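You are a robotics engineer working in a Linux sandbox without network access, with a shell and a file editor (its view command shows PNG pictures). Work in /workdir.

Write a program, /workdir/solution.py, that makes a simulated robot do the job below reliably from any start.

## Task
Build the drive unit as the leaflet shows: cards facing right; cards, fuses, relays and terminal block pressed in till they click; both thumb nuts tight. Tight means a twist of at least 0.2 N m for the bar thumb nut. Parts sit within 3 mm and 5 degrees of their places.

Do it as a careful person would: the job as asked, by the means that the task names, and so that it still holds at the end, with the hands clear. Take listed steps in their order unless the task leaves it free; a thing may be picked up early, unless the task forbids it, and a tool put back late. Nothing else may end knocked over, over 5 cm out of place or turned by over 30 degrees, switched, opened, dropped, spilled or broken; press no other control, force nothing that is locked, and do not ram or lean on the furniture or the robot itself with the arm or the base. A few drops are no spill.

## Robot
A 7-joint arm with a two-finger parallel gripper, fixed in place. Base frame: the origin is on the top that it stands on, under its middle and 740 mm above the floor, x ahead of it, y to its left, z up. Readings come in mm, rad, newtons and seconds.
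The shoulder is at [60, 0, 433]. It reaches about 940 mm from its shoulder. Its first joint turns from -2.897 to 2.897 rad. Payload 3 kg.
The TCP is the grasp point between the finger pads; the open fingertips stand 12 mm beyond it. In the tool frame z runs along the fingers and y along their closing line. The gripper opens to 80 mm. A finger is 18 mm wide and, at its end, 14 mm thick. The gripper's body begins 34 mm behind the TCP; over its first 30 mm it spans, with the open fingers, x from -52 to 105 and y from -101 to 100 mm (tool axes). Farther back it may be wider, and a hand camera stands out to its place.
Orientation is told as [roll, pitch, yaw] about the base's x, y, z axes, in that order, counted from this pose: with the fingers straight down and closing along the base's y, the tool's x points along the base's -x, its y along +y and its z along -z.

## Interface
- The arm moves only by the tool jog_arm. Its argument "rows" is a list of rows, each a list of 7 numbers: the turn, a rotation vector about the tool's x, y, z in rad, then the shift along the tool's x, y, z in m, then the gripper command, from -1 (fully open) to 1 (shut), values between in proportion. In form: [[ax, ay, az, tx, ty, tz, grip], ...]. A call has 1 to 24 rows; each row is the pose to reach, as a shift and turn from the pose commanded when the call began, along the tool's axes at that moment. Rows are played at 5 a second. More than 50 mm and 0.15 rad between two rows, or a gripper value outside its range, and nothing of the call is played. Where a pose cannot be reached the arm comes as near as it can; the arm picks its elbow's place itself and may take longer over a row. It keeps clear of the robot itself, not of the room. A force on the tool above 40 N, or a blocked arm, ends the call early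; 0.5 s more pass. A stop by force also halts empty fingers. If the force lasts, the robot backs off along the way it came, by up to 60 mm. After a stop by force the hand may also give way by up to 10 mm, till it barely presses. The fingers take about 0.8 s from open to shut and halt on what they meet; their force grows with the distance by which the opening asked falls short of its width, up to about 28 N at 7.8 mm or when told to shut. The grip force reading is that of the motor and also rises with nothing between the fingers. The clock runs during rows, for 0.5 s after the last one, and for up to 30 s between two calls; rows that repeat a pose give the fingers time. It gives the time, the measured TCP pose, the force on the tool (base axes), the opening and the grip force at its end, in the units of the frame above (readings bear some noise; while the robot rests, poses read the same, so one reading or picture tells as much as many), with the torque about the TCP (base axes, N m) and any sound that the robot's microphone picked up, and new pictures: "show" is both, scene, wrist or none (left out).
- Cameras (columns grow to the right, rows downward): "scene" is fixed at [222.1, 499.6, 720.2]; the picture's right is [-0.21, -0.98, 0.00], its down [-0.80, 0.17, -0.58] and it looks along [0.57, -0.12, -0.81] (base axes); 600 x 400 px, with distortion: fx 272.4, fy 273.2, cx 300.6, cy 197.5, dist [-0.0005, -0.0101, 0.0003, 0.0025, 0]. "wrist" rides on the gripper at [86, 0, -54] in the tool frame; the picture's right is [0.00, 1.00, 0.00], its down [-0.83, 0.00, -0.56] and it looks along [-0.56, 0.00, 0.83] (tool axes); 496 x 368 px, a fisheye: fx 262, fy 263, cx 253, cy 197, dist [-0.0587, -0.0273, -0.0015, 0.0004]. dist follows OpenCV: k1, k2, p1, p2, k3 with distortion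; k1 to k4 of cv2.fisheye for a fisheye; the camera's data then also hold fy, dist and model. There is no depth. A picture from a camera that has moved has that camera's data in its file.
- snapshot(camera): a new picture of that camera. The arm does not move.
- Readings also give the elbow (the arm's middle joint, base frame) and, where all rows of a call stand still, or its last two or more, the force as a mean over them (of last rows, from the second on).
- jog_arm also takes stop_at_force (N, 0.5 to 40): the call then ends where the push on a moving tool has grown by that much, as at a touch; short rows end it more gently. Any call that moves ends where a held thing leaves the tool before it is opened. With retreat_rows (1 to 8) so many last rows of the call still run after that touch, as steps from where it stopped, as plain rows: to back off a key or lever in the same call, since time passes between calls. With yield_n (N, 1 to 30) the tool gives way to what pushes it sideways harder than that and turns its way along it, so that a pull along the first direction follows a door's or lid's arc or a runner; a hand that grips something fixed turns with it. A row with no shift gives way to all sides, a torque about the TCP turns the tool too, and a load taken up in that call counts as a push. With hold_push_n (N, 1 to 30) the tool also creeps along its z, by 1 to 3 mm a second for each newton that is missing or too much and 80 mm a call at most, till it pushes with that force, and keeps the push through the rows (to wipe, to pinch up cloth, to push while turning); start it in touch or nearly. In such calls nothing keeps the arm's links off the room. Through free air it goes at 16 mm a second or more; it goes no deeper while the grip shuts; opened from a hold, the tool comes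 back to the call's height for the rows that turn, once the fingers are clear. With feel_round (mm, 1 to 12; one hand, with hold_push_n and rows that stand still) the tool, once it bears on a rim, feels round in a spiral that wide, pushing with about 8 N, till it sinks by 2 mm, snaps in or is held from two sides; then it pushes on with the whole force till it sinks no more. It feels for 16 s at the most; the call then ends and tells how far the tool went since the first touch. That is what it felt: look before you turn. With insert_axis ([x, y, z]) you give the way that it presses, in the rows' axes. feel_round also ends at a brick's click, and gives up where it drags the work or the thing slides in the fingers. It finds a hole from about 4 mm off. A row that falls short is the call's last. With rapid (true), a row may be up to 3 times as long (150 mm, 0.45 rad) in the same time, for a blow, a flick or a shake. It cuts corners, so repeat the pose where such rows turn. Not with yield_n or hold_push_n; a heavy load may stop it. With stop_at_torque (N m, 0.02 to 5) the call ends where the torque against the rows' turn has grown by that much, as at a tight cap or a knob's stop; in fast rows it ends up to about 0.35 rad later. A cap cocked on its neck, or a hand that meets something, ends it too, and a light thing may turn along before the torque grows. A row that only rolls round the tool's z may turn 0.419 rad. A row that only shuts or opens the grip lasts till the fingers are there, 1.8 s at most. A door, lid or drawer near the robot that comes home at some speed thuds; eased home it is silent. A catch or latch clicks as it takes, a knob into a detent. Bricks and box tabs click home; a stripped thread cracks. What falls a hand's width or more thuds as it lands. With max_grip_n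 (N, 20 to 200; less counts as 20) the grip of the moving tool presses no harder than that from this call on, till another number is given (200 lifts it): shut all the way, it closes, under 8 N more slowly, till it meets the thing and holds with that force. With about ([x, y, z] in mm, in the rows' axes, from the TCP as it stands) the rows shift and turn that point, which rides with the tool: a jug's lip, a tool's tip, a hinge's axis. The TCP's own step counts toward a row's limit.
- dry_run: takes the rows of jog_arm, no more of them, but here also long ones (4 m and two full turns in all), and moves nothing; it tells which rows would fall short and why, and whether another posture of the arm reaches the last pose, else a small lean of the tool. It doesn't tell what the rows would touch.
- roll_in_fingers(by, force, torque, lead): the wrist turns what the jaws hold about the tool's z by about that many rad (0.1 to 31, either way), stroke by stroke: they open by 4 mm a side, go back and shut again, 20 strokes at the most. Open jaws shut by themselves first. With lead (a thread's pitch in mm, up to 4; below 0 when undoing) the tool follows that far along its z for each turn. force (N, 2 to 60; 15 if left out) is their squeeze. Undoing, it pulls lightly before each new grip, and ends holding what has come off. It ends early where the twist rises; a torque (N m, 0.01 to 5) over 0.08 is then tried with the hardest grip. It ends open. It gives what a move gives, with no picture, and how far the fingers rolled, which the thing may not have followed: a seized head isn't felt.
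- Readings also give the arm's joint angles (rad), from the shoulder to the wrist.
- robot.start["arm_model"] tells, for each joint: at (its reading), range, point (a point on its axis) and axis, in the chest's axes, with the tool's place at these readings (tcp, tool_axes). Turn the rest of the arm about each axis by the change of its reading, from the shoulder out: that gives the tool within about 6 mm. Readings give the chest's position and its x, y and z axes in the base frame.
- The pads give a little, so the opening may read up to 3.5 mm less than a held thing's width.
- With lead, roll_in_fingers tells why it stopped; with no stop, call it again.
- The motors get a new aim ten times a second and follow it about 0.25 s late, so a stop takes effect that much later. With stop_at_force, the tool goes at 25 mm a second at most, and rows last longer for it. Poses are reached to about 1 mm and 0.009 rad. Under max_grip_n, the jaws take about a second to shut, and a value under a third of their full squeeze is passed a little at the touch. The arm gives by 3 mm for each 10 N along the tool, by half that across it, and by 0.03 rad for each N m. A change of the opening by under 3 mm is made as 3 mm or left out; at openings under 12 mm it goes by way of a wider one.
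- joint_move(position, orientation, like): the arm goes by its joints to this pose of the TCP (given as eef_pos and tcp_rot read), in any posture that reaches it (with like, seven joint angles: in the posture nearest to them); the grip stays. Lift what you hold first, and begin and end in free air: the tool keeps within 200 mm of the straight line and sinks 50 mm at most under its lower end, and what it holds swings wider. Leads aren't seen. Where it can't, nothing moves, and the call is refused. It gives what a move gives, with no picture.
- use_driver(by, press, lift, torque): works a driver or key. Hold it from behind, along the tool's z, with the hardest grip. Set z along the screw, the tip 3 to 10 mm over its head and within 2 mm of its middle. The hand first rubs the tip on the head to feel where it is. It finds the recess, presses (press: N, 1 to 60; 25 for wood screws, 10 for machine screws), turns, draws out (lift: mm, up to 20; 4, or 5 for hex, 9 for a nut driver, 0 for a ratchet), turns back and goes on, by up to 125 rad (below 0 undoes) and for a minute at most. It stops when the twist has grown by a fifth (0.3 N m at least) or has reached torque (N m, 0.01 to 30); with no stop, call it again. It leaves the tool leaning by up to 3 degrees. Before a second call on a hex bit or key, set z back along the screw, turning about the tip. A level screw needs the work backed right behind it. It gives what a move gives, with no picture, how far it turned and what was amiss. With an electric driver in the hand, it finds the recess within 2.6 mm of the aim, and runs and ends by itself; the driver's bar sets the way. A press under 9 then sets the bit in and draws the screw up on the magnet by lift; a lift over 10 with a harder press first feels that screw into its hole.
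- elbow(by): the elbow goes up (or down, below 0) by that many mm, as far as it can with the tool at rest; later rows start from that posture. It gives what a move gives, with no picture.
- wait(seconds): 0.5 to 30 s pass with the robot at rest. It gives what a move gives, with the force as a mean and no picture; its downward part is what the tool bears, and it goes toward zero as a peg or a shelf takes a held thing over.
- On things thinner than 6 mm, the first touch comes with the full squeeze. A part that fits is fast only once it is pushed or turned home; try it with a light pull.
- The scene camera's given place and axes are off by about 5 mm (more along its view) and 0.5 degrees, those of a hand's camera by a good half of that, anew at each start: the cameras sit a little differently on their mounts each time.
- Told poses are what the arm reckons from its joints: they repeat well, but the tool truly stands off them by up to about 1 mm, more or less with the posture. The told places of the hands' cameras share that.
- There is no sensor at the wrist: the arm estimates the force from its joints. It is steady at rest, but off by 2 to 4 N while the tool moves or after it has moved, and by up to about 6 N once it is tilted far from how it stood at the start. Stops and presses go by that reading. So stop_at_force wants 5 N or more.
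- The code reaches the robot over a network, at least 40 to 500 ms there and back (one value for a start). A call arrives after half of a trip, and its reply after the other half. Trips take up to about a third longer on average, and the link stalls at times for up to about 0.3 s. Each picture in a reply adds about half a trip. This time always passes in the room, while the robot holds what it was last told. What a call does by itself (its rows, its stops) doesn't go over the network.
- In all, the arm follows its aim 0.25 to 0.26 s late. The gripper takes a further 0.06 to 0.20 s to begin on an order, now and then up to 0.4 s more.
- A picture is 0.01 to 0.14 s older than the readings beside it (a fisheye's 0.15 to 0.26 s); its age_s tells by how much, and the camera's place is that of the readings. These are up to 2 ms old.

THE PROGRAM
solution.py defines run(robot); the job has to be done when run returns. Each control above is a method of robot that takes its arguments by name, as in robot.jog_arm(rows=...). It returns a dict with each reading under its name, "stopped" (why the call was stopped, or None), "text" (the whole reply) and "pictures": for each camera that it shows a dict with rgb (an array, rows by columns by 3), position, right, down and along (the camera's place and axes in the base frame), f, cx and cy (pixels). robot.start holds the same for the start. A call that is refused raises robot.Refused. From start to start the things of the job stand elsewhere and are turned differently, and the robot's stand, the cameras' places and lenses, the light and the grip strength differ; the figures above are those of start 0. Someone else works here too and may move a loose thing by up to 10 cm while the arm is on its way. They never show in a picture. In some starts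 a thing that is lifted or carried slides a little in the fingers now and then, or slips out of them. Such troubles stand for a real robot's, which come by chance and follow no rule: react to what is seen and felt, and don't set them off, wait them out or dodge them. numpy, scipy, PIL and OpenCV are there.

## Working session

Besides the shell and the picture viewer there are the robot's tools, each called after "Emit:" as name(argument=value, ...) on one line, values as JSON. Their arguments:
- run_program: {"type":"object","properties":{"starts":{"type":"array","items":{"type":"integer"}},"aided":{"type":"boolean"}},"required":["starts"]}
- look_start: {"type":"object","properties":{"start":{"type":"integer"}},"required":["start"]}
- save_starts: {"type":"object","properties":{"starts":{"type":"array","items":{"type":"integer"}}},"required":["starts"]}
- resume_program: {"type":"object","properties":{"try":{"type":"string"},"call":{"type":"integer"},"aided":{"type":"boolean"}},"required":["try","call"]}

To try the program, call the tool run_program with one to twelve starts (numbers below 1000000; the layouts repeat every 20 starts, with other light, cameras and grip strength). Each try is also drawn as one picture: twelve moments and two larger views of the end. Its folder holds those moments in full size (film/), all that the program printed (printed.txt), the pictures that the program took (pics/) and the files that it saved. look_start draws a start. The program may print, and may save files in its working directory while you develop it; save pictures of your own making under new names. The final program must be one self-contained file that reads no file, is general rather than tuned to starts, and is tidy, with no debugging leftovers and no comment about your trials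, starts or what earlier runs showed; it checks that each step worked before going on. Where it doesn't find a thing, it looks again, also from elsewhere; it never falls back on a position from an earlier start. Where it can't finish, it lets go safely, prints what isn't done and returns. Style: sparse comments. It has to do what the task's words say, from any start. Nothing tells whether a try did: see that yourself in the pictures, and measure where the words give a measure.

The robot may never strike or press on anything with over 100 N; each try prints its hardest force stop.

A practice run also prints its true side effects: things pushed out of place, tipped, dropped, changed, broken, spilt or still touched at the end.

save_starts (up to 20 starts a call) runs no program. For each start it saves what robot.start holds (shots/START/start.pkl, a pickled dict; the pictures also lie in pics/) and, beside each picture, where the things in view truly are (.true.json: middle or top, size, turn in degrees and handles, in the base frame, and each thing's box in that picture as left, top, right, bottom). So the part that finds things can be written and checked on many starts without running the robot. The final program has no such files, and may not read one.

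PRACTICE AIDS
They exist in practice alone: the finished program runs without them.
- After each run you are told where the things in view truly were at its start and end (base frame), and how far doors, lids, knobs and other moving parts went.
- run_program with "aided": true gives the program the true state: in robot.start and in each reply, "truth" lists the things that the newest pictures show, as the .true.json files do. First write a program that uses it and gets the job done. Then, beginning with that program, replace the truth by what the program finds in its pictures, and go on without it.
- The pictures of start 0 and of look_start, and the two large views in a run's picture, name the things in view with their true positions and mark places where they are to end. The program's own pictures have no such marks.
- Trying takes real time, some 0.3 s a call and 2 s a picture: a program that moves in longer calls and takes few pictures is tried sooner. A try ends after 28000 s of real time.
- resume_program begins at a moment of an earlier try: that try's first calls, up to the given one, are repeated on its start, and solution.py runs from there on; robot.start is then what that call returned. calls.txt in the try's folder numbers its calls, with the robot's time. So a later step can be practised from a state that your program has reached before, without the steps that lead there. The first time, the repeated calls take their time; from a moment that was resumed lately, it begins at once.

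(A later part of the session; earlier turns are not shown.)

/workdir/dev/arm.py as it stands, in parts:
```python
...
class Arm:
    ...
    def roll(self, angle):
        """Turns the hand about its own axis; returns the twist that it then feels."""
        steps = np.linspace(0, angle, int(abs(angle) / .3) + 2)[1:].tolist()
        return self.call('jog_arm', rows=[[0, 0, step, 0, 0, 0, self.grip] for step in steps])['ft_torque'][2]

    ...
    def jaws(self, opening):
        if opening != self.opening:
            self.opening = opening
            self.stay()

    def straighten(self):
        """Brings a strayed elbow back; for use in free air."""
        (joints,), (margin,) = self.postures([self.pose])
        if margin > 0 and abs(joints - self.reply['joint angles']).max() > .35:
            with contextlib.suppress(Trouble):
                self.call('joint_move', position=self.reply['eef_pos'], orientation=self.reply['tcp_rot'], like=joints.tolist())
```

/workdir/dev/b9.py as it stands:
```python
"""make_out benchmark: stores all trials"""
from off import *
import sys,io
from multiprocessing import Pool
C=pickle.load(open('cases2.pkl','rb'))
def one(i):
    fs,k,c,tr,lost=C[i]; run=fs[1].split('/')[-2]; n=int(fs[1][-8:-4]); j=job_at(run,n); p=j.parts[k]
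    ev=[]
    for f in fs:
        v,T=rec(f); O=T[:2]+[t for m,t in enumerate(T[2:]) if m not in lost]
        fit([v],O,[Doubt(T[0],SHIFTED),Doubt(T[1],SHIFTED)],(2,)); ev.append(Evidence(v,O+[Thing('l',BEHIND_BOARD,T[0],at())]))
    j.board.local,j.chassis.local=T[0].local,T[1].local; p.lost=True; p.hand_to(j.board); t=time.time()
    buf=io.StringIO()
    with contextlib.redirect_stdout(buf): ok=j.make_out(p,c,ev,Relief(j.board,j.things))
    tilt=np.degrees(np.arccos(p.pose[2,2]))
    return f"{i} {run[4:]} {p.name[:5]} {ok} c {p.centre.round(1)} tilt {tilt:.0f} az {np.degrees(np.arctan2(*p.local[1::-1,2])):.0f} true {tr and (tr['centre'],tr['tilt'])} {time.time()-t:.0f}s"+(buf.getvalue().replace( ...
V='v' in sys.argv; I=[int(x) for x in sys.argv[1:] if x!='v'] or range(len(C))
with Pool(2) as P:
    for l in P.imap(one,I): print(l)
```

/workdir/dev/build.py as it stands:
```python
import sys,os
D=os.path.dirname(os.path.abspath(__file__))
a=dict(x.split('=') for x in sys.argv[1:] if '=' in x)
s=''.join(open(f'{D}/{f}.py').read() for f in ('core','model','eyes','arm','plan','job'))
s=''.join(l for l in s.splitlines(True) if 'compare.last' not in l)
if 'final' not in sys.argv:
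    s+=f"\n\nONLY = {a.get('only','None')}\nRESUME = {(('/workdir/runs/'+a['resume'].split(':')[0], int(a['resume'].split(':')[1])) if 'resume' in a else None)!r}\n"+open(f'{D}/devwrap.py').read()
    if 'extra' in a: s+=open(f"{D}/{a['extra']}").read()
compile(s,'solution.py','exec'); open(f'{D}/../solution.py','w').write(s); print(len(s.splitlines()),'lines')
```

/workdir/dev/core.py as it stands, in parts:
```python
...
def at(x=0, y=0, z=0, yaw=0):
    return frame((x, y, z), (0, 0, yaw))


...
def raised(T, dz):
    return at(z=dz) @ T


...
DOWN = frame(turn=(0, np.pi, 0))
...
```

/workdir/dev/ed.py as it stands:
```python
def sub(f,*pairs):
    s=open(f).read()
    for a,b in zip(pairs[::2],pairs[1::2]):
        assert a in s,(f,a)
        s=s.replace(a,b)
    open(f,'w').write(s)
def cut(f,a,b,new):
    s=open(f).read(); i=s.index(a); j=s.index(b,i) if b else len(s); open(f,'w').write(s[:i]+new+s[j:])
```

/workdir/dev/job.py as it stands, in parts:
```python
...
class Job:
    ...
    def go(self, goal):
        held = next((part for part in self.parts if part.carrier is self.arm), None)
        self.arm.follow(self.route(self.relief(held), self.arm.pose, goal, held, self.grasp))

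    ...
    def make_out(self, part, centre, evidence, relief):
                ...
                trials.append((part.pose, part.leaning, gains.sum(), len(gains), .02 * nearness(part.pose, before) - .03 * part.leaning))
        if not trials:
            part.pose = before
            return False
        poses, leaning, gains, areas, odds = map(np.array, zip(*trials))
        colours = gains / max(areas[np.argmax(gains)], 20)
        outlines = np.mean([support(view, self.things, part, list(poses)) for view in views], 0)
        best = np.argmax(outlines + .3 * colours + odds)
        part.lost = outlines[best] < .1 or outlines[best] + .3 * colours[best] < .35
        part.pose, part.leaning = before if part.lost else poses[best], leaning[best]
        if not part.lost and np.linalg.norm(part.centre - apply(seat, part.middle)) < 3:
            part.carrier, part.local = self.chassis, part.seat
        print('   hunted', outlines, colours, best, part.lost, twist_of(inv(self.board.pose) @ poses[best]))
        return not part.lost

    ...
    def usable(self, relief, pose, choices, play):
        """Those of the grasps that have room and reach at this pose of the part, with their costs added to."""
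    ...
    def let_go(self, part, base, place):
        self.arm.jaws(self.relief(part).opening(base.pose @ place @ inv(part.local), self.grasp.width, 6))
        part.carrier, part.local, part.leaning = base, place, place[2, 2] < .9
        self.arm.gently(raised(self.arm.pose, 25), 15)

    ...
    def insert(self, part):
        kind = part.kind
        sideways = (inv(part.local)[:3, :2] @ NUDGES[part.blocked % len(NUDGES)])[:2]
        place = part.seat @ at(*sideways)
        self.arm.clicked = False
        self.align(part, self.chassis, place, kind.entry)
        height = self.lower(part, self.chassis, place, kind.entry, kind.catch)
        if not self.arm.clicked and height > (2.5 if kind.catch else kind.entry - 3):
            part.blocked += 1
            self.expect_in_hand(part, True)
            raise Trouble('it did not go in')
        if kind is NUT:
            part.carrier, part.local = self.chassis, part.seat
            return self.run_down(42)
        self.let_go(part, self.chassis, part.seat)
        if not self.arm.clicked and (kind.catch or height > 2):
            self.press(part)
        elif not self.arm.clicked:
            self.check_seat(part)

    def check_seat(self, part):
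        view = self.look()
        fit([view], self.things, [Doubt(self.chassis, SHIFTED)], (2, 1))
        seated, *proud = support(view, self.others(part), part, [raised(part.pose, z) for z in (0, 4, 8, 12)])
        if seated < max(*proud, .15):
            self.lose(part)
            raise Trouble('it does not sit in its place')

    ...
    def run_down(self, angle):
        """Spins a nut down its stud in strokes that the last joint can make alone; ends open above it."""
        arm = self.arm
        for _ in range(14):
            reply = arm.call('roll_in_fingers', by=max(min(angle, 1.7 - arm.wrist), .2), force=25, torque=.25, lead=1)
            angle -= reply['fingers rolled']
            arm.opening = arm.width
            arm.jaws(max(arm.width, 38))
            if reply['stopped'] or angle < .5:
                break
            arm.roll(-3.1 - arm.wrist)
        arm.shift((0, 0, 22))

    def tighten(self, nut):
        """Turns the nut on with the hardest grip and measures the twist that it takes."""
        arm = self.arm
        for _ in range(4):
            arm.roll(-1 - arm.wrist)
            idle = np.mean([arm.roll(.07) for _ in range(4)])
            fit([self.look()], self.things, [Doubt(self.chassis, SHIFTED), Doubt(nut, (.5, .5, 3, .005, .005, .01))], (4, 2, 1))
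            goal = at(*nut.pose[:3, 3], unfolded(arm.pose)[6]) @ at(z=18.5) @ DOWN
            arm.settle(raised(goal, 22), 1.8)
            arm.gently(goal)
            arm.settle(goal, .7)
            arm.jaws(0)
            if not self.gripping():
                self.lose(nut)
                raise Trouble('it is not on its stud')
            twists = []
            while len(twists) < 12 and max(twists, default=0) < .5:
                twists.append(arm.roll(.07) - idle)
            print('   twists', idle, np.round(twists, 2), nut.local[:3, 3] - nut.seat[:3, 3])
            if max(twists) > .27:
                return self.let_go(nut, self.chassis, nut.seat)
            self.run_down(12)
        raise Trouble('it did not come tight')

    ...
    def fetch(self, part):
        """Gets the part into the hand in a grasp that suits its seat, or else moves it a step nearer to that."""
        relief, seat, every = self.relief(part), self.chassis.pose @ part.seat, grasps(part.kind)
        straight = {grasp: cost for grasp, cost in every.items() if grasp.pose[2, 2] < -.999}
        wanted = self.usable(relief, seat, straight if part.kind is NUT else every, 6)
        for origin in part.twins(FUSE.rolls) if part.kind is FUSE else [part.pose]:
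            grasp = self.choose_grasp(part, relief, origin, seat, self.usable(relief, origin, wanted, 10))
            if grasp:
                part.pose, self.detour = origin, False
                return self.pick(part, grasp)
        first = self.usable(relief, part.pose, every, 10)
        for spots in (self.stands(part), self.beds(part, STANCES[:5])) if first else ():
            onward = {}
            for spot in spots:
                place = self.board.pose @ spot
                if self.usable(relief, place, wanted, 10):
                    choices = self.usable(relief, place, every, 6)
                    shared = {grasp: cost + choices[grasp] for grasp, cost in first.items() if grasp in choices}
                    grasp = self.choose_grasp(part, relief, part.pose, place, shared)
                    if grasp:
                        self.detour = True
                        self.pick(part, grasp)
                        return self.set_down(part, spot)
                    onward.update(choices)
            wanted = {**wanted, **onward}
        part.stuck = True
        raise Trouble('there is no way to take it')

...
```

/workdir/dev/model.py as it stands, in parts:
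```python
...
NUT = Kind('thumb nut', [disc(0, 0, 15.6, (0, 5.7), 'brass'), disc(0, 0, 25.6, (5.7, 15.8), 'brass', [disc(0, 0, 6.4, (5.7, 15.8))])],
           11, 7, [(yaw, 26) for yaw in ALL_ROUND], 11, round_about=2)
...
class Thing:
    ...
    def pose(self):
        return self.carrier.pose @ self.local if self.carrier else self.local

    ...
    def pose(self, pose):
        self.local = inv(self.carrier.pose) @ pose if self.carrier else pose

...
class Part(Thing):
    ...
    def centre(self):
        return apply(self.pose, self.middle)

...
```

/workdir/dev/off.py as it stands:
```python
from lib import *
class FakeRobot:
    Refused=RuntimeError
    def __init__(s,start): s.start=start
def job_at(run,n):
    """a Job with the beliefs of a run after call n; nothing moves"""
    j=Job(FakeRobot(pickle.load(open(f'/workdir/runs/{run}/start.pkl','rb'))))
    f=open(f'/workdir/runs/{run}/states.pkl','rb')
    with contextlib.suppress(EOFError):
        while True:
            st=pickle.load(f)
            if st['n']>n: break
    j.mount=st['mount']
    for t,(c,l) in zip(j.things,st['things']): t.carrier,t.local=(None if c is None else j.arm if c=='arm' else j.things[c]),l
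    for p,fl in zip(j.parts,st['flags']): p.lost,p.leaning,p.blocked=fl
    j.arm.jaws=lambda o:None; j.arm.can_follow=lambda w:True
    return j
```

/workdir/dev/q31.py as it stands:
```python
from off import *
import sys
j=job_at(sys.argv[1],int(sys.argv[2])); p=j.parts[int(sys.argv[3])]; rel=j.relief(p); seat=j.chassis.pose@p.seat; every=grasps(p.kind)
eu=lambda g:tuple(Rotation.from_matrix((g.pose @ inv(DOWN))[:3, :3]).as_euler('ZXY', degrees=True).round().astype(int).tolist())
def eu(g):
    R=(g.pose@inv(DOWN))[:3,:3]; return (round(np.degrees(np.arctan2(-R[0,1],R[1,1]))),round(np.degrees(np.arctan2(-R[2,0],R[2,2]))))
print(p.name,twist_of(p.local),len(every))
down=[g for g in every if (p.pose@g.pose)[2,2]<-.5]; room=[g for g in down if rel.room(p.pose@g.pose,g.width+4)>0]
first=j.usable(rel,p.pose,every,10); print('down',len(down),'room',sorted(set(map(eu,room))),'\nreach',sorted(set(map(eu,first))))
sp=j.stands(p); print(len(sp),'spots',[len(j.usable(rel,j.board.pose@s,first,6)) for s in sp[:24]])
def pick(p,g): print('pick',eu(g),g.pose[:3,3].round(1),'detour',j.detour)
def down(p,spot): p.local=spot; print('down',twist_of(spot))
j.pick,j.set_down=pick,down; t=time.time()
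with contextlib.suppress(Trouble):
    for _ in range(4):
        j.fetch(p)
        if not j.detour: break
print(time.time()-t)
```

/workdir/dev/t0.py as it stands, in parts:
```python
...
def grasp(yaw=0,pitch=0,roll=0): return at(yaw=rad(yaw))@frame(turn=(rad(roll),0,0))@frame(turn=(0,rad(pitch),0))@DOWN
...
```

```bash
cd /workdir/dev; export OMP_NUM_THREADS=1 OPENBLAS_NUM_THREADS=1; python3 b9.py v 16 20 13 55 4 0 23 30 | cut -c1-260; python3 q31.py 024_start103 871 14 | cut -c1-300; cat b7.py
```

```text
16 start42 axis  True c [278.8 406.6  41.1] tilt 87 az -34 true None 20s [0.11 0.27 0.45 0.41 0.46 0.23 0.33 0.47] [0. 0. 0. 0. 0. 0. 0. 0.] 4 False
20 start42 axis  False c [282.6 168.7 106.3] tilt 2 az -11 true None 11s [-0.38 -0.62] [-1.54 -1.49] 0 True
13 start42 axis  True c [269.8 148.5  42. ] tilt 5 az -10 true ([273.0, 149.0, 44.0], 3) 19s [0.51 0.34 0.37 0.37 0.35 0.13 0.27] [ 0.79 -0.28  0.82  0.82 -0.27 -1.2  -0.49] 0 False [-214
55 start109 fan True c [558.2 340.3  43.3] tilt 0 az 0 true None 18s [ 0.22  0.5   0.19  0.5   0.14  0.21  0.02 -0.05  0.4 ] [0.89 1.33 0.38 1.31 0.69 0.74 0.26 0.23 1.1 ] 1 False
4 start40 fan True c [615.9 473.6  31.8] tilt 0 az -43 true ([616.0, 474.0, 33.0], 0) 10s [0.21 0.58 0.58 0.58 0.58 0.58 0.18 0.17 0.58] [-0.16  1.79  1.79  1.79  1.8   1.8   0.08  0.08  1.79] 3 False
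0 start40 fuse True c [699.6 287.4  20.4] tilt 0 az 6 true ([700.0, 288.0, 21.0], 45) 11s [0.17 0.2  0.2  0.2  0.2  0.2  0.07 0.14 0.21] [0.87 1.48 1.48 1.48 1.48 1.47 0.41 0.4  1.47] 1 False [ 193
23 start45 fuse True c [ 661.1 -270.6   12.4] tilt 0 az 166 true ([660.0, -269.0, 13.0], 170) 10s [0.32 0.37 0.38 0.38 0.38 0.24 0.23 0.38] [0.63 1.63 1.66 1.65 1.66 0.3  0.34 1.66] 4 False
30 start45 axis  True c [ 343.3 -133.3   17.5] tilt 85 az -10 true ([342.0, -132.0, 19.0], 83) 20s [0.05 0.41 0.05 0.08 0.06 0.41 0.44 0.03] [-0.11  1.78  0.24  0.43  0.13  1.78  1.03 -0.04] 5 False [-197
thumb nut [197.27  15.48  20.96  -0.15   1.57   0.15] 1044
down 168 room [(-180, 65), (0, -90), (0, -78), (0, -65), (0, -55), (0, -46), (0, -41), (0, -36), (180, 78), (180, 90), (180, 105)] 
reach [(-180, 65), (0, -90), (0, -78), (0, -65), (180, 78), (180, 90)]
40 spots [0, 0, 0, 0, 0, 0, 0, 0, 0, 0, 0, 0, 0, 0, 0, 0, 0, 0, 0, 0, 0, 0, 0, 0]
76.2375807762146
"""confirm statistics: present parts at pick looks; absent parts in later looks"""
from lib import *
import glob
from multiprocessing import Pool
def stat(v,T,p):
    doubts=[Doubt(p,p.spread),Doubt(T[0],SHIFTED),Doubt(T[1],SHIFTED)]; O=[t for t in T if t is not p]
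    fit([v],T,doubts[:1],(4,)); fit([v],T,doubts,(2,1))
    return support(v,O,p)[0],np.linalg.norm(doubts[0].shift[:3]),Evidence(v,O).likeness(p)
def one(f):
    v,T=rec(f); out=[]; tcp=v.hand.pose[:3,3]
    p=min([p for p in T[2:] if p.carrier is T[0]],key=lambda p:np.linalg.norm((p.centre-tcp)[:2])); out.append((p.name,1,f,*stat(v,T,p)))
    v,T=rec(f); gone=[p for p in T[2:] if p.carrier is T[1] and np.linalg.norm((apply(T[0].pose@p.home,p.middle)-tcp)[:2])<75]
    if gone and tcp[2]>70:
        p=gone[-1]; p.carrier,p.local=T[0],p.home; out.append((p.name,0,f,*stat(v,T,p)))
    return out
fs=[f for f in sorted(glob.glob('../runs/022*/v*.pkl')+glob.glob('../runs/020_start[89]/v*.pkl')) if load(f)['who'][-2]=='pick']
with Pool(2) as P: R=sum(P.map(one,fs),[])
pickle.dump(R,open('b7.pkl','wb'))
for name in dict.fromkeys(r[0] for r in R):
    for pos in (1,0):
        x=np.array([r[3:] for r in R if r[0]==name and r[1]==pos])
        if len(x): print(name,pos,len(x),'outline',np.percentile(x[:,0],(0,5,50,100)),'shift',np.percentile(x[:,1],(50,95,100)),'like',np.percentile(x[:,2],(0,5,50,100)))
```

```bash
cd /workdir/dev; export OMP_NUM_THREADS=1 OPENBLAS_NUM_THREADS=1; cp job.py old/job_024.py; sed -n '/=== part 14/,/=== part 15/p' ../runs/024_start104/log.txt | grep -v "^   [fl]" | cut -c1-215 | sed -n '20,75p'; grep "=== part 14" ../runs/024*/log.txt
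```

```text
467 837s set_down.lower 1 seat [327.6 -17.3 -87.3   5.   -2.1 790. ] F [ 0.7 -0.8 -1.5] w 25.2 
468 838s set_down.lower 1 seat [327.8 -17.1 -89.3   5.   -2.1 790. ] F [ 1.2 -0.2 -1.2] w 25.2 
469 839s set_down.lower 1 seat [327.8 -16.9 -91.1  -3.3   4.2 788.4] F [-0.1 -1.4 -0.6] w 25.2 
470 840s set_down.lower 1 seat [328.  -17.2 -92.3  -3.3   4.2 788.4] F [-0.  -0.3  1. ] w 25.2 
471 841s set_down.lower 1 seat [328.3 -17.3 -92.3   3.   -1.8 788.6] F [-2.1  1.   6.1] w 25.2 
472 842s set_down.lower 1 seat [328.6 -17.4 -92.2   2.8  -3.9 788.6] F [-4.3  1.6 10.2] w 25.2 
473 843s set_down.lower 1 seat [328.6 -17.3 -92.2   2.5  -5.9 788.6] F [0.8 0.4 3.2] w 25.2 
474 846s set_down.let_go 1 seat [328.2 -17.3 -92.2   5.1  -2.1 789. ] F [ 0.3 -0.1 -1.2] w 32.0 
475 847s set_down.let_go 3 tcp [192.9   0.1  48.7] F [ 1.1 -1.4 -0.6] w 32.0 
476 dry every row is in reach 0.4s
   grasp (array([90.,  0.,  0.]), array([-0. , -0. , 18.5]), 26)
477 849s fetch.pick 1 tcp [192.9   0.5  48.9] F [ 0.9 -1.5 -1.7] w 36.0 
478 854s pick.go 21 tcp [195.    1.1  86.4] F [ 1.9 -1.  -0.4] w 36.0 q [ 0.1  1.   0.6  1.6 -0.8  0.8 -2.1] 
479 855s look.look 1 tcp [195.    1.1  86.6] F [ 2.  -1.1 -0.3] w 36.0 
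480 859s fetch.pick 4 tcp [193.8  -0.5  48.2] F [ 0.5 -0.6  0.7] w 36.0 
481 860s look.look 1 tcp [193.7  -0.7  48.2] F [ 0.6 -0.6  0.6] w 36.0 
482 863s fetch.pick 3 tcp [194.3   0.4  27.2] F [ 0.2 -1.2 -0.8] w 36.0 
483 864s fetch.pick 1 tcp [194.2   0.4  27.2] F [ 0.4 -1.  -0.9] w 25.2 
484 866s fetch.pick 3 seat [326.9 -17.3 -72.   -9.3   0.2 786.3] F [ 0.7 -0.9 -2. ] w 25.2 
485 870s align.go 18 seat [-0.6 -1.6 60.6 -0.  -4.6  2.4] F [ 0.2 -1.3 -1.1] w 25.2 q [-0.5  0.1  0.8  2.9 -0.3  0.2 -1.7] 
486 872s insert.align 4 seat [ 0.5 -0.1 24.9  1.   4.4  4.4] F [ 1.  -1.  -1.3] w 25.2 
487 874s look.look 1 seat [ 0.5 -0.1 24.9  1.   4.4  2.4] F [ 1.  -1.  -1.2] w 25.2 
488 876s insert.align 1 seat [-0.3  0.3 14.2  0.6 -1.9 -1.1] F [-0.1 -0.9 -1.1] w 25.2 
489 877s look.look 1 seat [-0.4  0.6 14.   0.6 -1.9 -1.1] F [-0.3 -0.4 -1.4] w 25.2 
490 880s insert.align 1 seat [-0.3  0.6 13.8  4.4 -4.7 -1.4] F [-0.3 -0.3 -1.6] w 25.2 
491 880s insert.align 1 seat [-0.3  0.6 13.8  4.4 -4.7 -1.4] F [-0.3 -0.3 -1.6] w 25.2 
492 882s insert.align 1 seat [ 0.7 -0.4 13.6 -3.6 -1.7 -1.4] F [ 0.  -1.4 -0.9] w 25.2 
493 883s insert.align 1 seat [ 0.6 -0.5 13.6 -4.6 -1.7 -1.4] F [-0.1 -1.2 -0.8] w 25.2 
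494 884s insert.align 1 seat [-0.4 -0.2 14.4 -4.6 -1.7 -1.4] F [ 1.3 -1.4 -2.2] w 25.2 
495 885s insert.lower 1 seat [ 0.2 -0.2 12.1  3.4  3.3 -1.4] F [ 2.1 -1.1 -1.1] w 25.2 
496 886s insert.lower 1 seat [-0.7  0.2 10.   3.4  3.4  0.6] F [ 0.3 -1.4 -0.6] w 25.2 
497 887s insert.lower 1 seat [-0.1  0.2  9.   3.4  3.4  0.6] F [-1.   1.2  3.1] w 25.2 
498 888s insert.lower 1 seat [-0.2  0.8  8.   3.4  3.4  0.6] F [-1.8  1.9  5.9] w 25.2 
499 889s insert.lower 1 seat [-0.7  1.2  4.7  5.4  4.4  0.7] F [-3.9  3.6  4.1] w 25.2 
500 890s insert.lower 1 seat [-0.7  1.1  4.6  3.4  4.4  0.6] F [-3.9  3.7  9.7] w 25.2 
501 891s insert.lower 1 seat [-0.7  1.2  4.7  5.4  3.4  0.7] F [-1.3  3.1 -2.1] w 25.2 
502 899s insert.run_down roll tcp [-132.1   17.6  124.7] F [ 0.4 -0.8 -0.9] w 39.2 fingers rolled: 3.002|strokes: 2
503 903s insert.run_down 14 tcp [-131.9   17.6  124.5] F [ 0.4 -1.3 -0.1] w 39.2 
504 912s insert.run_down roll tcp [-133.5   19.6  123.8] F [ 0.4 -0.6 -0.5] w 38.9 fingers rolled: 3.892|strokes: 2
505 916s insert.run_down 14 tcp [-133.    19.6  124. ] F [ 0.3 -1.4 -0.3] w 38.9 
506 925s insert.run_down roll tcp [-132.2   17.5  123.5] F [-0.3 -1.  -0.4] w 39.2 fingers rolled: 3.927|strokes: 2
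507 929s insert.run_down 14 tcp [-132.6   17.8  123.5] F [ 0.  -1.  -0.3] w 39.2 
508 938s insert.run_down roll tcp [-132.7   18.7  123. ] F [ 0.8 -1.5 -0.2] w 38.9 fingers rolled: 3.91|strokes: 2
509 942s insert.run_down 14 tcp [-133.1   18.8  123.4] F [ 0.6 -0.8 -0.8] w 38.9 
510 952s insert.run_down roll tcp [-132.4   17.6  122.9] F [ 1.8 -1.1  0.2] w 39.2 fingers rolled: 3.91|strokes: 2
511 956s insert.run_down 14 tcp [-132.7   17.5  123. ] F [ 0.6 -0.5 -0.5] w 39.2 
512 965s insert.run_down roll tcp [-133.6   18.4  122.4] F [ 1.3 -0.6 -0.3] w 38.9 fingers rolled: 3.91|strokes: 2
513 969s insert.run_down 14 tcp [-133.2   18.3  122.5] F [ 1.1 -0.4  0.5] w 38.9 
514 978s insert.run_down roll tcp [-132.4   17.3  121.9] F [ 2.  -0.2  0.3] w 39.2 fingers rolled: 3.91|strokes: 2
515 982s insert.run_down 14 tcp [-131.9   17.3  121.9] F [ 0.9 -0.7 -0.9] w 39.2 
516 991s insert.run_down roll tcp [-133.5   18.8  121.2] F [ 0.7 -0.9 -0.8] w 38.9 fingers rolled: 3.91|strokes: 2
517 995s insert.run_down 14 tcp [-133.    18.7  121.7] F [ 2.  -0.  -1.3] w 38.9 
518 1005s insert.run_down roll tcp [-132.4   17.1  121.1] F [ 0.4 -0.9  0.3] w 39.2 fingers rolled: 3.91|strokes: 2
519 1008s insert.run_down 13 tcp [-132.1   17.1  121.2] F [ 0.9 -1.  -1.2] w 39.2 
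520 1018s insert.run_down roll tcp [-133.3   17.8  120.4] F [ 1.3 -0.1 -0.9] w 39.2 fingers rolled: 3.91|strokes: 2
521 1021s insert.run_down 14 tcp [-133.3   18.4  120.9] F [ 0.6 -0.9 -1.1] w 39.2 
../runs/024_start101/log.txt:=== part 14 thumb nut call 547 real 1009s cpu 165s
../runs/024_start103/log.txt:=== part 14 thumb nut call 471 real 811s cpu 138s
../runs/024_start103/log.txt:=== part 14 thumb nut call 771 real 1386s cpu 342s
../runs/024_start104/log.txt:=== part 14 thumb nut call 451 real 904s cpu 132s
../runs/024_start106/log.txt:=== part 14 thumb nut call 469 real 821s cpu 128s
../runs/024_start109/log.txt:=== part 14 thumb nut call 510 real 864s cpu 155s
../runs/024_start110/log.txt:=== part 14 thumb nut call 487 real 832s cpu 149s
```

```bash
cd /workdir/dev; export OMP_NUM_THREADS=1 OPENBLAS_NUM_THREADS=1; python3 - <<'E'
from ed import *
sub('job.py',"""        if kind is NUT:
            part.carrier, part.local = self.chassis, part.seat
            return self.run_down(42)
        self.let_go(part, self.chassis, part.seat)
        if not self.arm.clicked and (kind.catch or height > 2):
""","""        if kind is NUT:
            return self.let_go(part, self.chassis, raised(part.seat, height))
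        self.let_go(part, self.chassis, part.seat)
        if not self.arm.clicked and (kind.catch or height > 2):
""","""        arm = self.arm
        for _ in range(4):
            arm.roll(-1 - arm.wrist)
""","""        arm = self.arm
        arm.jaws(38)
        self.go(at(*nut.centre[:2], nut.centre[2] + 35, np.arctan2(nut.centre[1], nut.centre[0] - 60)) @ DOWN)
        arm.straighten()
        for _ in range(5):
            arm.roll(-1 - arm.wrist)
""","""            self.run_down(12)
""","""            self.run_down(42)
            nut.local = nut.seat
""","""        straight = {grasp: cost for grasp, cost in every.items() if grasp.pose[2, 2] < -.999}
        wanted = self.usable(relief, seat, straight if part.kind is NUT else every, 6)
""","""        wanted = self.usable(relief, seat, every, 6)
""","""        part.lost = outlines[best] < .1 or outlines[best] + .3 * colours[best] < .35
""","""        part.lost = min(outlines[best], .3 * colours[best]) < .1 or outlines[best] + .3 * colours[best] < .35
""","""for z in (0, 4, 8, 12)])
        if seated < max(*proud, .15):""","""for z in (0, 7, 11, 15)])
        if seated < max(*proud, .07):""")
E
python3 build.py resume=024_start104:451
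```

```text
1626 lines
```

Emit:
resume_program(try="024_start104", call=451, aided=true)

```text
start 104: the program ran to its end; ended at 1362 s after 184 calls; force stops 0; side effects: none; picture: runs/025_start104/film.png
truly, at the start (base frame, mm): smoothing capacitor middle [571.0, 434.0, 32.0], turned 45.0 degrees; cooling fan middle [624.0, 487.0, 33.0], turned 45.0 degrees; card clamp bar middle [576.0, 139.0, 20.0], turned 45.0 degrees; cartridge fuse middle [705.0, 292.0, 21.0], turned 45.0 degrees; cartridge fuse middle [751.0, 338.0, 21.0], turned 45.0 degrees; brake relay middle [659.0, 331.0, 26.0], turned 45.0 degrees; brake relay middle [701.0, 373.0, 26.0], turned 45.0 degrees; terminal block middle [627.0, 391.0, 20.0], turned 45.0 degrees; processor card middle [225.0, 45.0, 44.0], turned 45.0 degrees; axis driver card middle [264.0, 84.0, 44.0], turned 45.0 degrees; axis driver card middle [301.0, 121.0, 44.0], turned 45.0 degrees; axis driver card middle [308.0, -34.0, 44.0], turned 45.0 degrees; axis driver card middle [345.0, 3.0, 44.0], turned 45.0 degrees; axis driver card middle [382.0, 40.0, 44.0], turned 45.0 degrees; bar thumb nut middle [744.0, 416.0, 16.0], turned 45.0 degrees; bar thumb nut middle [698.0, 462.0, 16.0], turned 45.0 degrees
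truly, at the end (base frame, mm): smoothing capacitor middle [525.0, 319.0, 43.0], turned 45.0 degrees; cooling fan middle [559.0, 339.0, 44.0], turned 45.0 degrees; card clamp bar middle [449.0, 213.0, 96.0], turned 45.0 degrees; cartridge fuse middle [453.0, 112.0, 28.0], turned 45.0 degrees; cartridge fuse middle [496.0, 155.0, 28.0], turned 45.0 degrees; brake relay middle [536.0, 195.0, 37.0], turned 45.0 degrees; brake relay middle [567.0, 226.0, 37.0], turned 45.0 degrees; terminal block middle [606.0, 264.0, 31.0], turned 45.0 degrees; processor card middle [401.0, 165.0, 55.0], turned 45.0 degrees; axis driver card middle [422.0, 186.0, 56.0], turned 45.0 degrees; axis driver card middle [461.0, 224.0, 55.0], turned 45.0 degrees; axis driver card middle [442.0, 205.0, 56.0], turned 45.0 degrees; axis driver card middle [480.0, 243.0, 55.0], turned 45.0 degrees; axis driver card middle [499.0, 262.0, 55.0], turned 45.0 degrees; bar thumb nut middle [381.0, 145.0, 108.0], turned 22.0 degrees; bar thumb nut middle [516.0, 280.0, 108.0], turned 20.0 degrees
[635] The drive unit is built.
[635] END real 675s cpu 20s
```

```bash
cd /workdir/runs; grep -v "^   [fl]" 025_start104/log.txt | grep -v -E "tighten.(roll|tighten)|install.tighten 1 tcp|run_down" | cut -c1-190 | awk '/nut \[/{printf " N %s %s %s %s", $2,$3,$4,$5; next} {printf "\n%s", $0}' | cut -c1-600 | head -60
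```

```text
=== part 14 thumb nut call 451 real 0s cpu 1s
452 dry every row is in reach 1.2s
   grasp (array([ -0.,   0., -15.]), array([-1.3,  0. , 15.8]), 26)
453 807s fetch.pick 1 tcp [  0.  -20.3 190.5] F [ 0.5 -0.8 -1. ] w 36.0 
454 811s pick.go 16 tcp [314.4 -45.4  83.7] F [ 0.  -0.1 -0.8] w 36.0 q [ 0.4  1.2  0.2  1.1 -0.2  0.6 -0.2] 
455 812s look.look 1 tcp [314.7 -45.3  84.1] F [ 0.1 -0.3 -0.9] w 36.0 
456 815s fetch.pick 4 tcp [314.8 -45.8  45.5] F [ 0.2 -0.9 -0.5] w 36.0 
457 816s look.look 1 tcp [314.8 -45.6  45.7] F [ 0.2 -0.7 -0.7] w 36.0 
458 819s fetch.pick 3 tcp [314.6 -44.9  23.9] F [ 0.4 -0.5 -0.2] w 36.0 
459 820s fetch.pick 1 tcp [314.5 -45.1  23.9] F [ 0.2 -0.8 -0.2] w 25.2 
460 822s fetch.pick 3 seat [449.1 -62.7 -72.2   3.3   2.9   5.8] F [ 0.9 -1.  -2.3] w 25.2 
461 827s align.go 23 seat [ 0.2  0.1 62.1  0.5  1.9 -3.9] F [ 0.2 -1.7 -2.4] w 25.2 q [-0.3  0.1  0.6  3.  -0.4 -0.2 -0.1] 
462 829s insert.align 4 seat [ 0.  -0.5 24.9  1.4  1.9  5.3] F [-1.3 -0.6 -0.8] w 25.2 
463 830s look.look 1 seat [-0.  -0.4 25.   1.4  1.9  5.3] F [-1.2 -0.6 -0.8] w 25.2 
464 833s insert.align 1 seat [ 0.6  0.4 13.6  0.2  1.7 -2.6] F [ 0.1 -1.  -1.6] w 25.2 
465 834s look.look 1 seat [ 0.6  0.3 13.9  0.2  1.7 -2.6] F [ 0.3 -0.8 -1.8] w 25.2 
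466 837s insert.align 1 seat [ 0.8  0.2 13.7 -5.6 -3.6 -2.6] F [ 0.6 -0.8 -1.9] w 25.2 
467 838s insert.align 1 seat [-0.3 -0.4 13.7 -5.6 -3.6 -2.6] F [ 0.1 -1.5 -1.6] w 25.2 
468 839s insert.align 1 seat [-0.3 -0.5 14.7 -5.6 -3.6 -2.6] F [-0.1 -0.2 -1.7] w 25.2 
469 840s insert.align 1 seat [-0.5 -0.5 14.6 -5.6 -3.6 -2.6] F [-0.2 -0.2 -1.8] w 25.2 
470 841s insert.align 1 seat [ 0.7 -0.1 14.   5.1  1.4  2.3] F [ 0.6 -1.7 -2.2] w 25.2 
471 842s insert.lower 1 seat [-0.2  0.2 11.6 -3.6  1.4  0.9] F [ 1.8 -1.2 -2. ] w 25.2 
472 843s insert.lower 1 seat [-0.2  0.1  9.9 -3.6  1.4  2.9] F [ 0.9 -0.2 -0.9] w 25.2 
473 844s insert.lower 1 seat [-0.2  0.3  7.5  5.  -0.6  2.3] F [ 0.1 -1.5 -1.2] w 25.2 
474 845s insert.lower 1 seat [-0.1  0.1  6.   5.  -0.6  2.3] F [-1.2 -2.5 -3.5] w 25.2 
475 846s insert.lower 1 seat [-0.1  0.   5.9 -1.7 -0.6  2.4] F [-0.1 -0.6  3.8] w 25.2 
476 847s insert.lower 1 seat [-0.  -0.   5.9 -3.6 -2.6  2.9] F [-2.1 -0.2 10. ] w 25.2 
477 848s insert.lower 1 seat [-0.1 -0.   5.9 -3.6 -0.6  2.9] F [-0.3 -1.2  1.3] w 25.2 
478 850s insert.let_go 1 seat [-0.1 -0.   5.9 -3.6 -0.6  2.9] F [ 1.1 -1.5 -1.9] w 32.0 
479 852s insert.let_go 3 tcp [-135.    18.3  145.3] F [ 0.5 -0.3 -2. ] w 32.0 
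480 854s advance.tighten 1 tcp [-135.    18.3  145.1] F [ 0.6 -0.4 -1.9] w 38.2 T [0.   0.04 0.  ]  N [382.0, 145.0, 114.0] 45.0
481 856s tighten.go 8 tcp [-132.9   17.6  149.4] F [ 0.1 -1.1 -0.2] w 38.2 q [ 0.4  0.2  0.   2.8  0.   0.1 -0. ] T [0.07 0.03 0.05] 
482 858s advance.tighten 4 tcp [-133.    18.1  149.1] F [ 0.6 -0.6 -0.4] w 38.2 T [-0.01  0.14  0.01]  N [382.0, 145.0, 114.0] 45.0
483 859s advance.tighten 1 tcp [-133.   18.  149.] F [ 0.6 -0.4 -0.6] w 38.2 T [-0.1   0.02  0.21]  N [382.0, 145.0, 114.0] 45.0
484 860s advance.tighten 1 tcp [-133.    17.8  148.9] F [-0.1 -0.8 -0.7] w 38.2 T [0.04 0.05 0.27]  N [382.0, 145.0, 114.0] 45.0
485 861s advance.tighten 1 tcp [-132.9   18.   148.9] F [ 0.9 -1.4 -0. ] w 38.2 T [0.   0.1  0.06]  N [382.0, 145.0, 114.0] 45.0
486 862s advance.tighten 1 tcp [-132.9   17.6  148.9] F [ 0.  -0.3 -0. ] w 38.2 T [0.06 0.02 0.08]  N [382.0, 145.0, 114.0] 45.0
487 863s look.look 1 tcp [-132.9   17.8  148.9] F [ 0.  -0.3  0.1] w 38.2 T [0.04 0.02 0.07] 
488 866s advance.tighten 1 tcp [-132.8   17.8  145.4] F [ 0.3 -0.6 -0.6] w 38.2 T [0.04 0.07 0.22]  N [382.0, 145.0, 114.0] 45.0
489 867s advance.tighten 3 tcp [-132.3   18.8  123.4] F [ 0.8 -0.6 -0.8] w 38.2 T [-0.08  0.08  0.28]  N [382.0, 145.0, 114.0] 45.0
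490 869s advance.tighten 1 tcp [-132.1   18.5  123.6] F [ 1.6 -2.7 -1.5] w 24.5 T [0.02 0.06 0.2 ]  N [382.0, 145.0, 114.0] 45.0
491 870s advance.tighten 1 tcp [-132.1   18.5  123.6] F [ 1.2 -1.3 -0.2] w 24.5 T [-0.06  0.13  0.13]  N [382.0, 145.0, 114.0] 42.0
492 871s advance.tighten 1 tcp [-132.1   18.4  123.6] F [ 1.2 -0.8  0.2] w 24.5 T [0.04 0.17 0.12]  N [382.0, 145.0, 114.0] 38.0
493 872s advance.tighten 1 tcp [-132.1   18.4  123.5] F [ 0.3 -1.3 -1.2] w 24.5 T [0.07 0.16 0.23]  N [382.0, 145.0, 114.0] 34.0
494 873s advance.tighten 1 tcp [-132.1   18.4  123.5] F [ 1.1 -0.6  0. ] w 24.5 T [-0.06  0.11  0.21]  N [382.0, 145.0, 114.0] 30.0
495 874s advance.tighten 1 tcp [-132.    18.1  123.6] F [ 0.2 -0.9  0.2] w 24.5 T [0.04 0.06 0.15]  N [382.0, 145.0, 114.0] 26.0
496 875s advance.tighten 1 tcp [-132.1   18.1  123.6] F [-0.1 -1.6 -1.3] w 24.5 T [0.03 0.11 0.14]  N [382.0, 145.0, 114.0] 22.0
497 876s advance.tighten 1 tcp [-132.1   18.1  123.6] F [ 0.  -0.1 -0.1] w 24.5 T [ 0.01 -0.05  0.18]  N [382.0, 145.0, 114.0] 18.0
498 877s advance.tighten 1 tcp [-132.1   18.1  123.6] F [ 0.1  0.1 -0.8] w 24.5 T [-0.03 -0.07  0.24]  N [382.0, 145.0, 114.0] 14.0
499 878s advance.tighten 1 tcp [-132.1   18.1  123.6] F [ 0.6 -0.6  0.3] w 24.5 T [0.05 0.1  0.13]  N [382.0, 145.0, 114.0] 10.0
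500 879s advance.tighten 1 tcp [-132.2   18.   123.6] F [-0.8 -2.3  0.5] w 24.5 T [-0.12  0.15  0.19]  N [382.0, 145.0, 114.0] 6.0
501 880s advance.tighten 1 tcp [-132.1   17.9  123.6] F [-0.3 -1.3 -0.5] w 24.5 T [-0.08  0.09  0.2 ]  N [382.0, 145.0, 114.0] 2.0
502 881s advance.tighten 1 tcp [-132.1   17.9  123.6] F [-1.2 -4.6 -1.2] w 24.5 T [0.02 0.21 0.2 ]  N [382.0, 145.0, 114.0] -2.0
   twists 0.155 [-0.02 -0.04  0.08  0.05 -0.01 -0.01  0.02  0.08 -0.02  0.04  0.05  0.05] [0.33 0.36 5.04] N [382.0, 145.0, 114.0] -96.0 N [382.0, 145.0, 114.0] -96.0 N [382.0, 145.0, 113.0] 62.0 N [382.0, 145.0, 113.0] 62.0 N [382.0, 145.0, 112.0] -153.0 N [382.0, 145.0, 112.0] -153.0 N [382.0, 145.0, 112.0] -11.0 N [382.0, 145.0, 112.0] -11.0 N [382.0, 145.0, 111.0] 132.0 N [382.0, 145.0, 111.0] 132.0 N [382.0, 145.0, 111.0] -88.0 N [382.0, 145.0, 111.0] -88.0 N [382.0, 145.0, 110.0] 51.0 N [382.0, 145.0, 110.0] 51.0 N [382.0, 145.0, 109.0] -168.0 N [382.0, 145.0, 109.0] -168.0 N [382.0, 145
527 1062s advance.tighten 1 tcp [-132.6   18.3  140.1] F [ 0.8 -1.1 -1.4] w 39.2 T [-0.04  0.15  0.  ]  N [382.0, 145.0, 108.0] 25.0
528 1063s advance.tighten 1 tcp [-132.6   18.1  139.9] F [ 1.3 -0.5 -1.6] w 39.2 T [0.   0.18 0.06]  N [382.0, 145.0, 108.0] 25.0
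529 1064s advance.tighten 1 tcp [-132.6   18.1  139.9] F [ 1.1 -0.6 -0.7] w 39.2 T [0.06 0.29 0.02]  N [382.0, 145.0, 108.0] 25.0
530 1065s advance.tighten 1 tcp [-132.8   17.8  139.7] F [ 0.8 -1.5 -0.9] w 39.2 T [0.03 0.1  0.05]  N [382.0, 145.0, 108.0] 25.0
531 1066s advance.tighten 1 tcp [-132.6   18.   139.7] F [ 1.3 -1.1 -1.4] w 39.2 T [0.06 0.12 0.11]  N [382.0, 145.0, 108.0] 25.0
```

```bash
cd /workdir/runs; grep -h -E "twists|grasp" 025_start104/log.txt | cut -c1-170; grep -h twists 024*/log.txt | cut -c1-150;  sed -n '/=== part 15/,$p' 025_start104/log.txt | grep -E "insert.lower|let_go" | cut -c1-130 | head -14
```

```text
   grasp (array([ -0.,   0., -15.]), array([-1.3,  0. , 15.8]), 26)
   twists 0.155 [-0.02 -0.04  0.08  0.05 -0.01 -0.01  0.02  0.08 -0.02  0.04  0.05  0.05] [0.33 0.36 5.04]
   twists 0.06 [0.51] [-0.51  0.32 -0.59]
   grasp (array([ -0.,   0., -15.]), array([-1.3,  0. , 15.8]), 26)
   twists 0.04750000000000001 [0.17 0.14 0.15 0.03 0.08 0.08 0.15 0.14 0.1  0.03 0.03 0.13] [0.74 1.17 4.47]
   twists 0.10250000000000001 [ 0.19  0.35  0.08  0.16  0.15  0.3   0.26  0.28  0.16  0.16  0.02 -0.12] [-0.25  0.63 -0.52]
   twists -0.0675 [ 0.34  0.38  0.39  0.42  0.26  0.17  0.18 -0.08  0.21  0.27  0.38  0.49] [-0.73  0.61  0.01]
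   twists -0.0525 [0.06 0.3  0.41 0.4  0.4  0.26 0.21 0.22 0.25 0.19 0.35 0.34] [-0.23  0.2   0.18]
   twists 0.0175 [ 0.27  0.2   0.2   0.19 -0.02  0.14  0.41  0.41  0.2   0.26  0.07  0.13] [ 0.02  0.74 -0.59]
   twists 0.1725 [ 0.25  0.42  0.33  0.28  0.13  0.15  0.09  0.03 -0.06  0.17  0.47  0.32] [-0.43  0.2  -0.4 ]
   twists 0.0875 [ 0.26  0.13  0.05  0.24  0.41  0.39  0.25  0.29  0.25  0.28  0.21 -0.15] [-0.42  0.52 -0.15]
   twists -0.0275 [ 0.31  0.25  0.19  0.04 -0.01  0.24  0.3   0.28  0.26  0.2   0.2   0.25] [ 0.    0.15 -0.06]
   twists 0.045000000000000005 [0.24 0.29 0.24 0.16 0.28 0.2  0.16 0.1  0.07 0.36 0.32 0.1 ] [-0.46 -0.04  0.39]
   twists -0.0625 [ 0.18  0.03 -0.05  0.17  0.14  0.23  0.27  0.17  0.14  0.08  0.11  0.15] [-0.11  0.44 -0.87]
   twists -0.0425 [ 0.16  0.13  0.11 -0.08  0.1   0.14  0.27  0.07  0.18  0.07  0.02  0.11] [-0.18  0.66 -0.59]
   twists 0.1925 [ 0.08  0.16  0.28  0.33  0.22  0.11  0.04  0.05 -0.02 -0.01  0.05  0.18] [-0.56  0.14  0.34]
   twists 0.21250000000000002 [ 0.15  0.1   0.08  0.11 -0.    0.11  0.35  0.27  0.22  0.17  0.04  0.02] [-0.5  -0.26  0.23]
555 1112s insert.lower 1 seat [ 0.3  0.1 12.6  5.1 -2.8 -3.6] F [ 0.7 -1.4 -1.5] w 25.2 
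556 1113s insert.lower 1 seat [ 0.2 -0.  10.3  5.1 -0.8 -1.7] F [ 1.9 -1.5 -1.2] w 25.2 
557 1114s insert.lower 1 seat [-0.1  0.   8.5 -1.7  1.2 -1.5] F [ 0.7 -0.4 -1.9] w 25.2 
558 1115s insert.lower 1 seat [-0.3  0.4  6.4 -1.7  1.2 -1.5] F [ 1.3 -0.4  0.2] w 25.2 
559 1116s insert.lower 1 seat [-0.3  0.4  6.4 -1.7  1.2 -1.5] F [-0.5 -0.1  4.5] w 25.2 
560 1117s insert.lower 1 seat [-0.2  0.3  6.4 -3.6 -0.8 -2.1] F [-1.8  0.5  8.6] w 25.2 
561 1118s insert.lower 1 seat [-0.2  0.3  6.4 -3.6 -0.8 -2.1] F [-0.7  0.   4.6] w 25.2 
562 1120s insert.let_go 1 seat [-0.3  0.3  6.3 -1.7  1.2 -1.5] F [ 0.8 -1.1 -0.5] w 32.0 
563 1122s insert.let_go 3 tcp [ 57.   18.4 145. ] F [ 0.5 -0.2 -1.6] w 32.0 
633 1358s tighten.let_go 1 tcp [ 57.5  19.2 117.6] F [ 1.2 -1.5 -0.6] w 29.9 T [ 0.05  0.2  -0.11] 
634 1360s tighten.let_go 3 tcp [ 57.4  18.6 143. ] F [ 1.1 -0.4 -1.9] w 29.9 T [ 0.    0.18 -0.07] 
```

```bash
cd /workdir/runs; grep -h "run_down roll" 022*/log.txt 024*/log.txt 025*/log.txt | grep -v "strokes: [0-9]*$" | sed 's/.* w [0-9.]* //' | cut -c1-230 | sed -E 's/fingers rolled: [0-9.]+\|strokes: [0-9]//' | sort | uniq -c | sort -rn | head; for f in 022_start2[1358] 024*; do awk '/=== part 1[45]/{if(s)printf "%.1f/%d ",s,n; s=0;n=0} /fingers rolled/{match($0,/rolled: [0-9.]+/); s+=substr($0,RSTART+8,RLENGTH-8); n++} END{printf "%.1f/%d\n",s,n}' $f/log.txt; done | tr '\n' '|'; echo; grep -h "nut \[" 025_start104/log.txt | awk '{print $4,$5}' | uniq | tr '\n' ' ' | cut -c1-1200
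```

```text
     19 |stopped: the twist at the wrist rose to the torque asked for
37.8/11 37.9/10|39.9/11 42.0/11|37.9/11 37.6/10|37.9/10 39.2/11|38.6/11 39.2/11|42.0/11|42.0/11 37.6/10|42.0/11 38.1/11|37.9/10 38.0/10|39.2/11 37.9/10|
[-0.9 0.4 [ 0.6 [69]  [-0. -0.2 [ 0.1 [70]  1.4 0.1 [ 46 0.1 0.2 [ 48 114.0] 45.0 0.1 -0.4 114.0] 45.0 114.0] 42.0 114.0] 38.0 114.0] 34.0 114.0] 30.0 114.0] 26.0 114.0] 22.0 114.0] 18.0 114.0] 14.0 114.0] 10.0 114.0] 6.0 114.0] 2.0 114.0] -2.0 114.0] -96.0 113.0] 62.0 112.0] -153.0 112.0] -11.0 111.0] 132.0 111.0] -88.0 110.0] 51.0 109.0] -168.0 109.0] -31.0 108.0] 109.0 108.0] 27.0 108.0] 25.0 0.5 0.2 108.0] 25.0 108.0] 22.0 [-0.1 -0. [ 1. [68]  [ 0.4 [ 0.3 [71]  1.7 -0.2 [61 42 0.1 -0.1 [ 43 114.0] 45.0 -0.3 -0. 114.0] 45.0 114.0] 41.0 114.0] 37.0 114.0] 33.0 114.0] 29.0 114.0] 24.0 114.0] 20.0 114.0] 17.0 114.0] 13.0 114.0] 9.0 114.0] 5.0 114.0] 1.0 114.0] -4.0 114.0] -95.0 113.0] 37.0 112.0] 163.0 112.0] -75.0 111.0] 48.0 110.0] 172.0 110.0] -64.0 109.0] 60.0 108.0] -174.0 108.0] 25.0 108.0] 23.0 0.3 0.1 108.0] 23.0 108.0] 21.0 108.0] 20.0 
```

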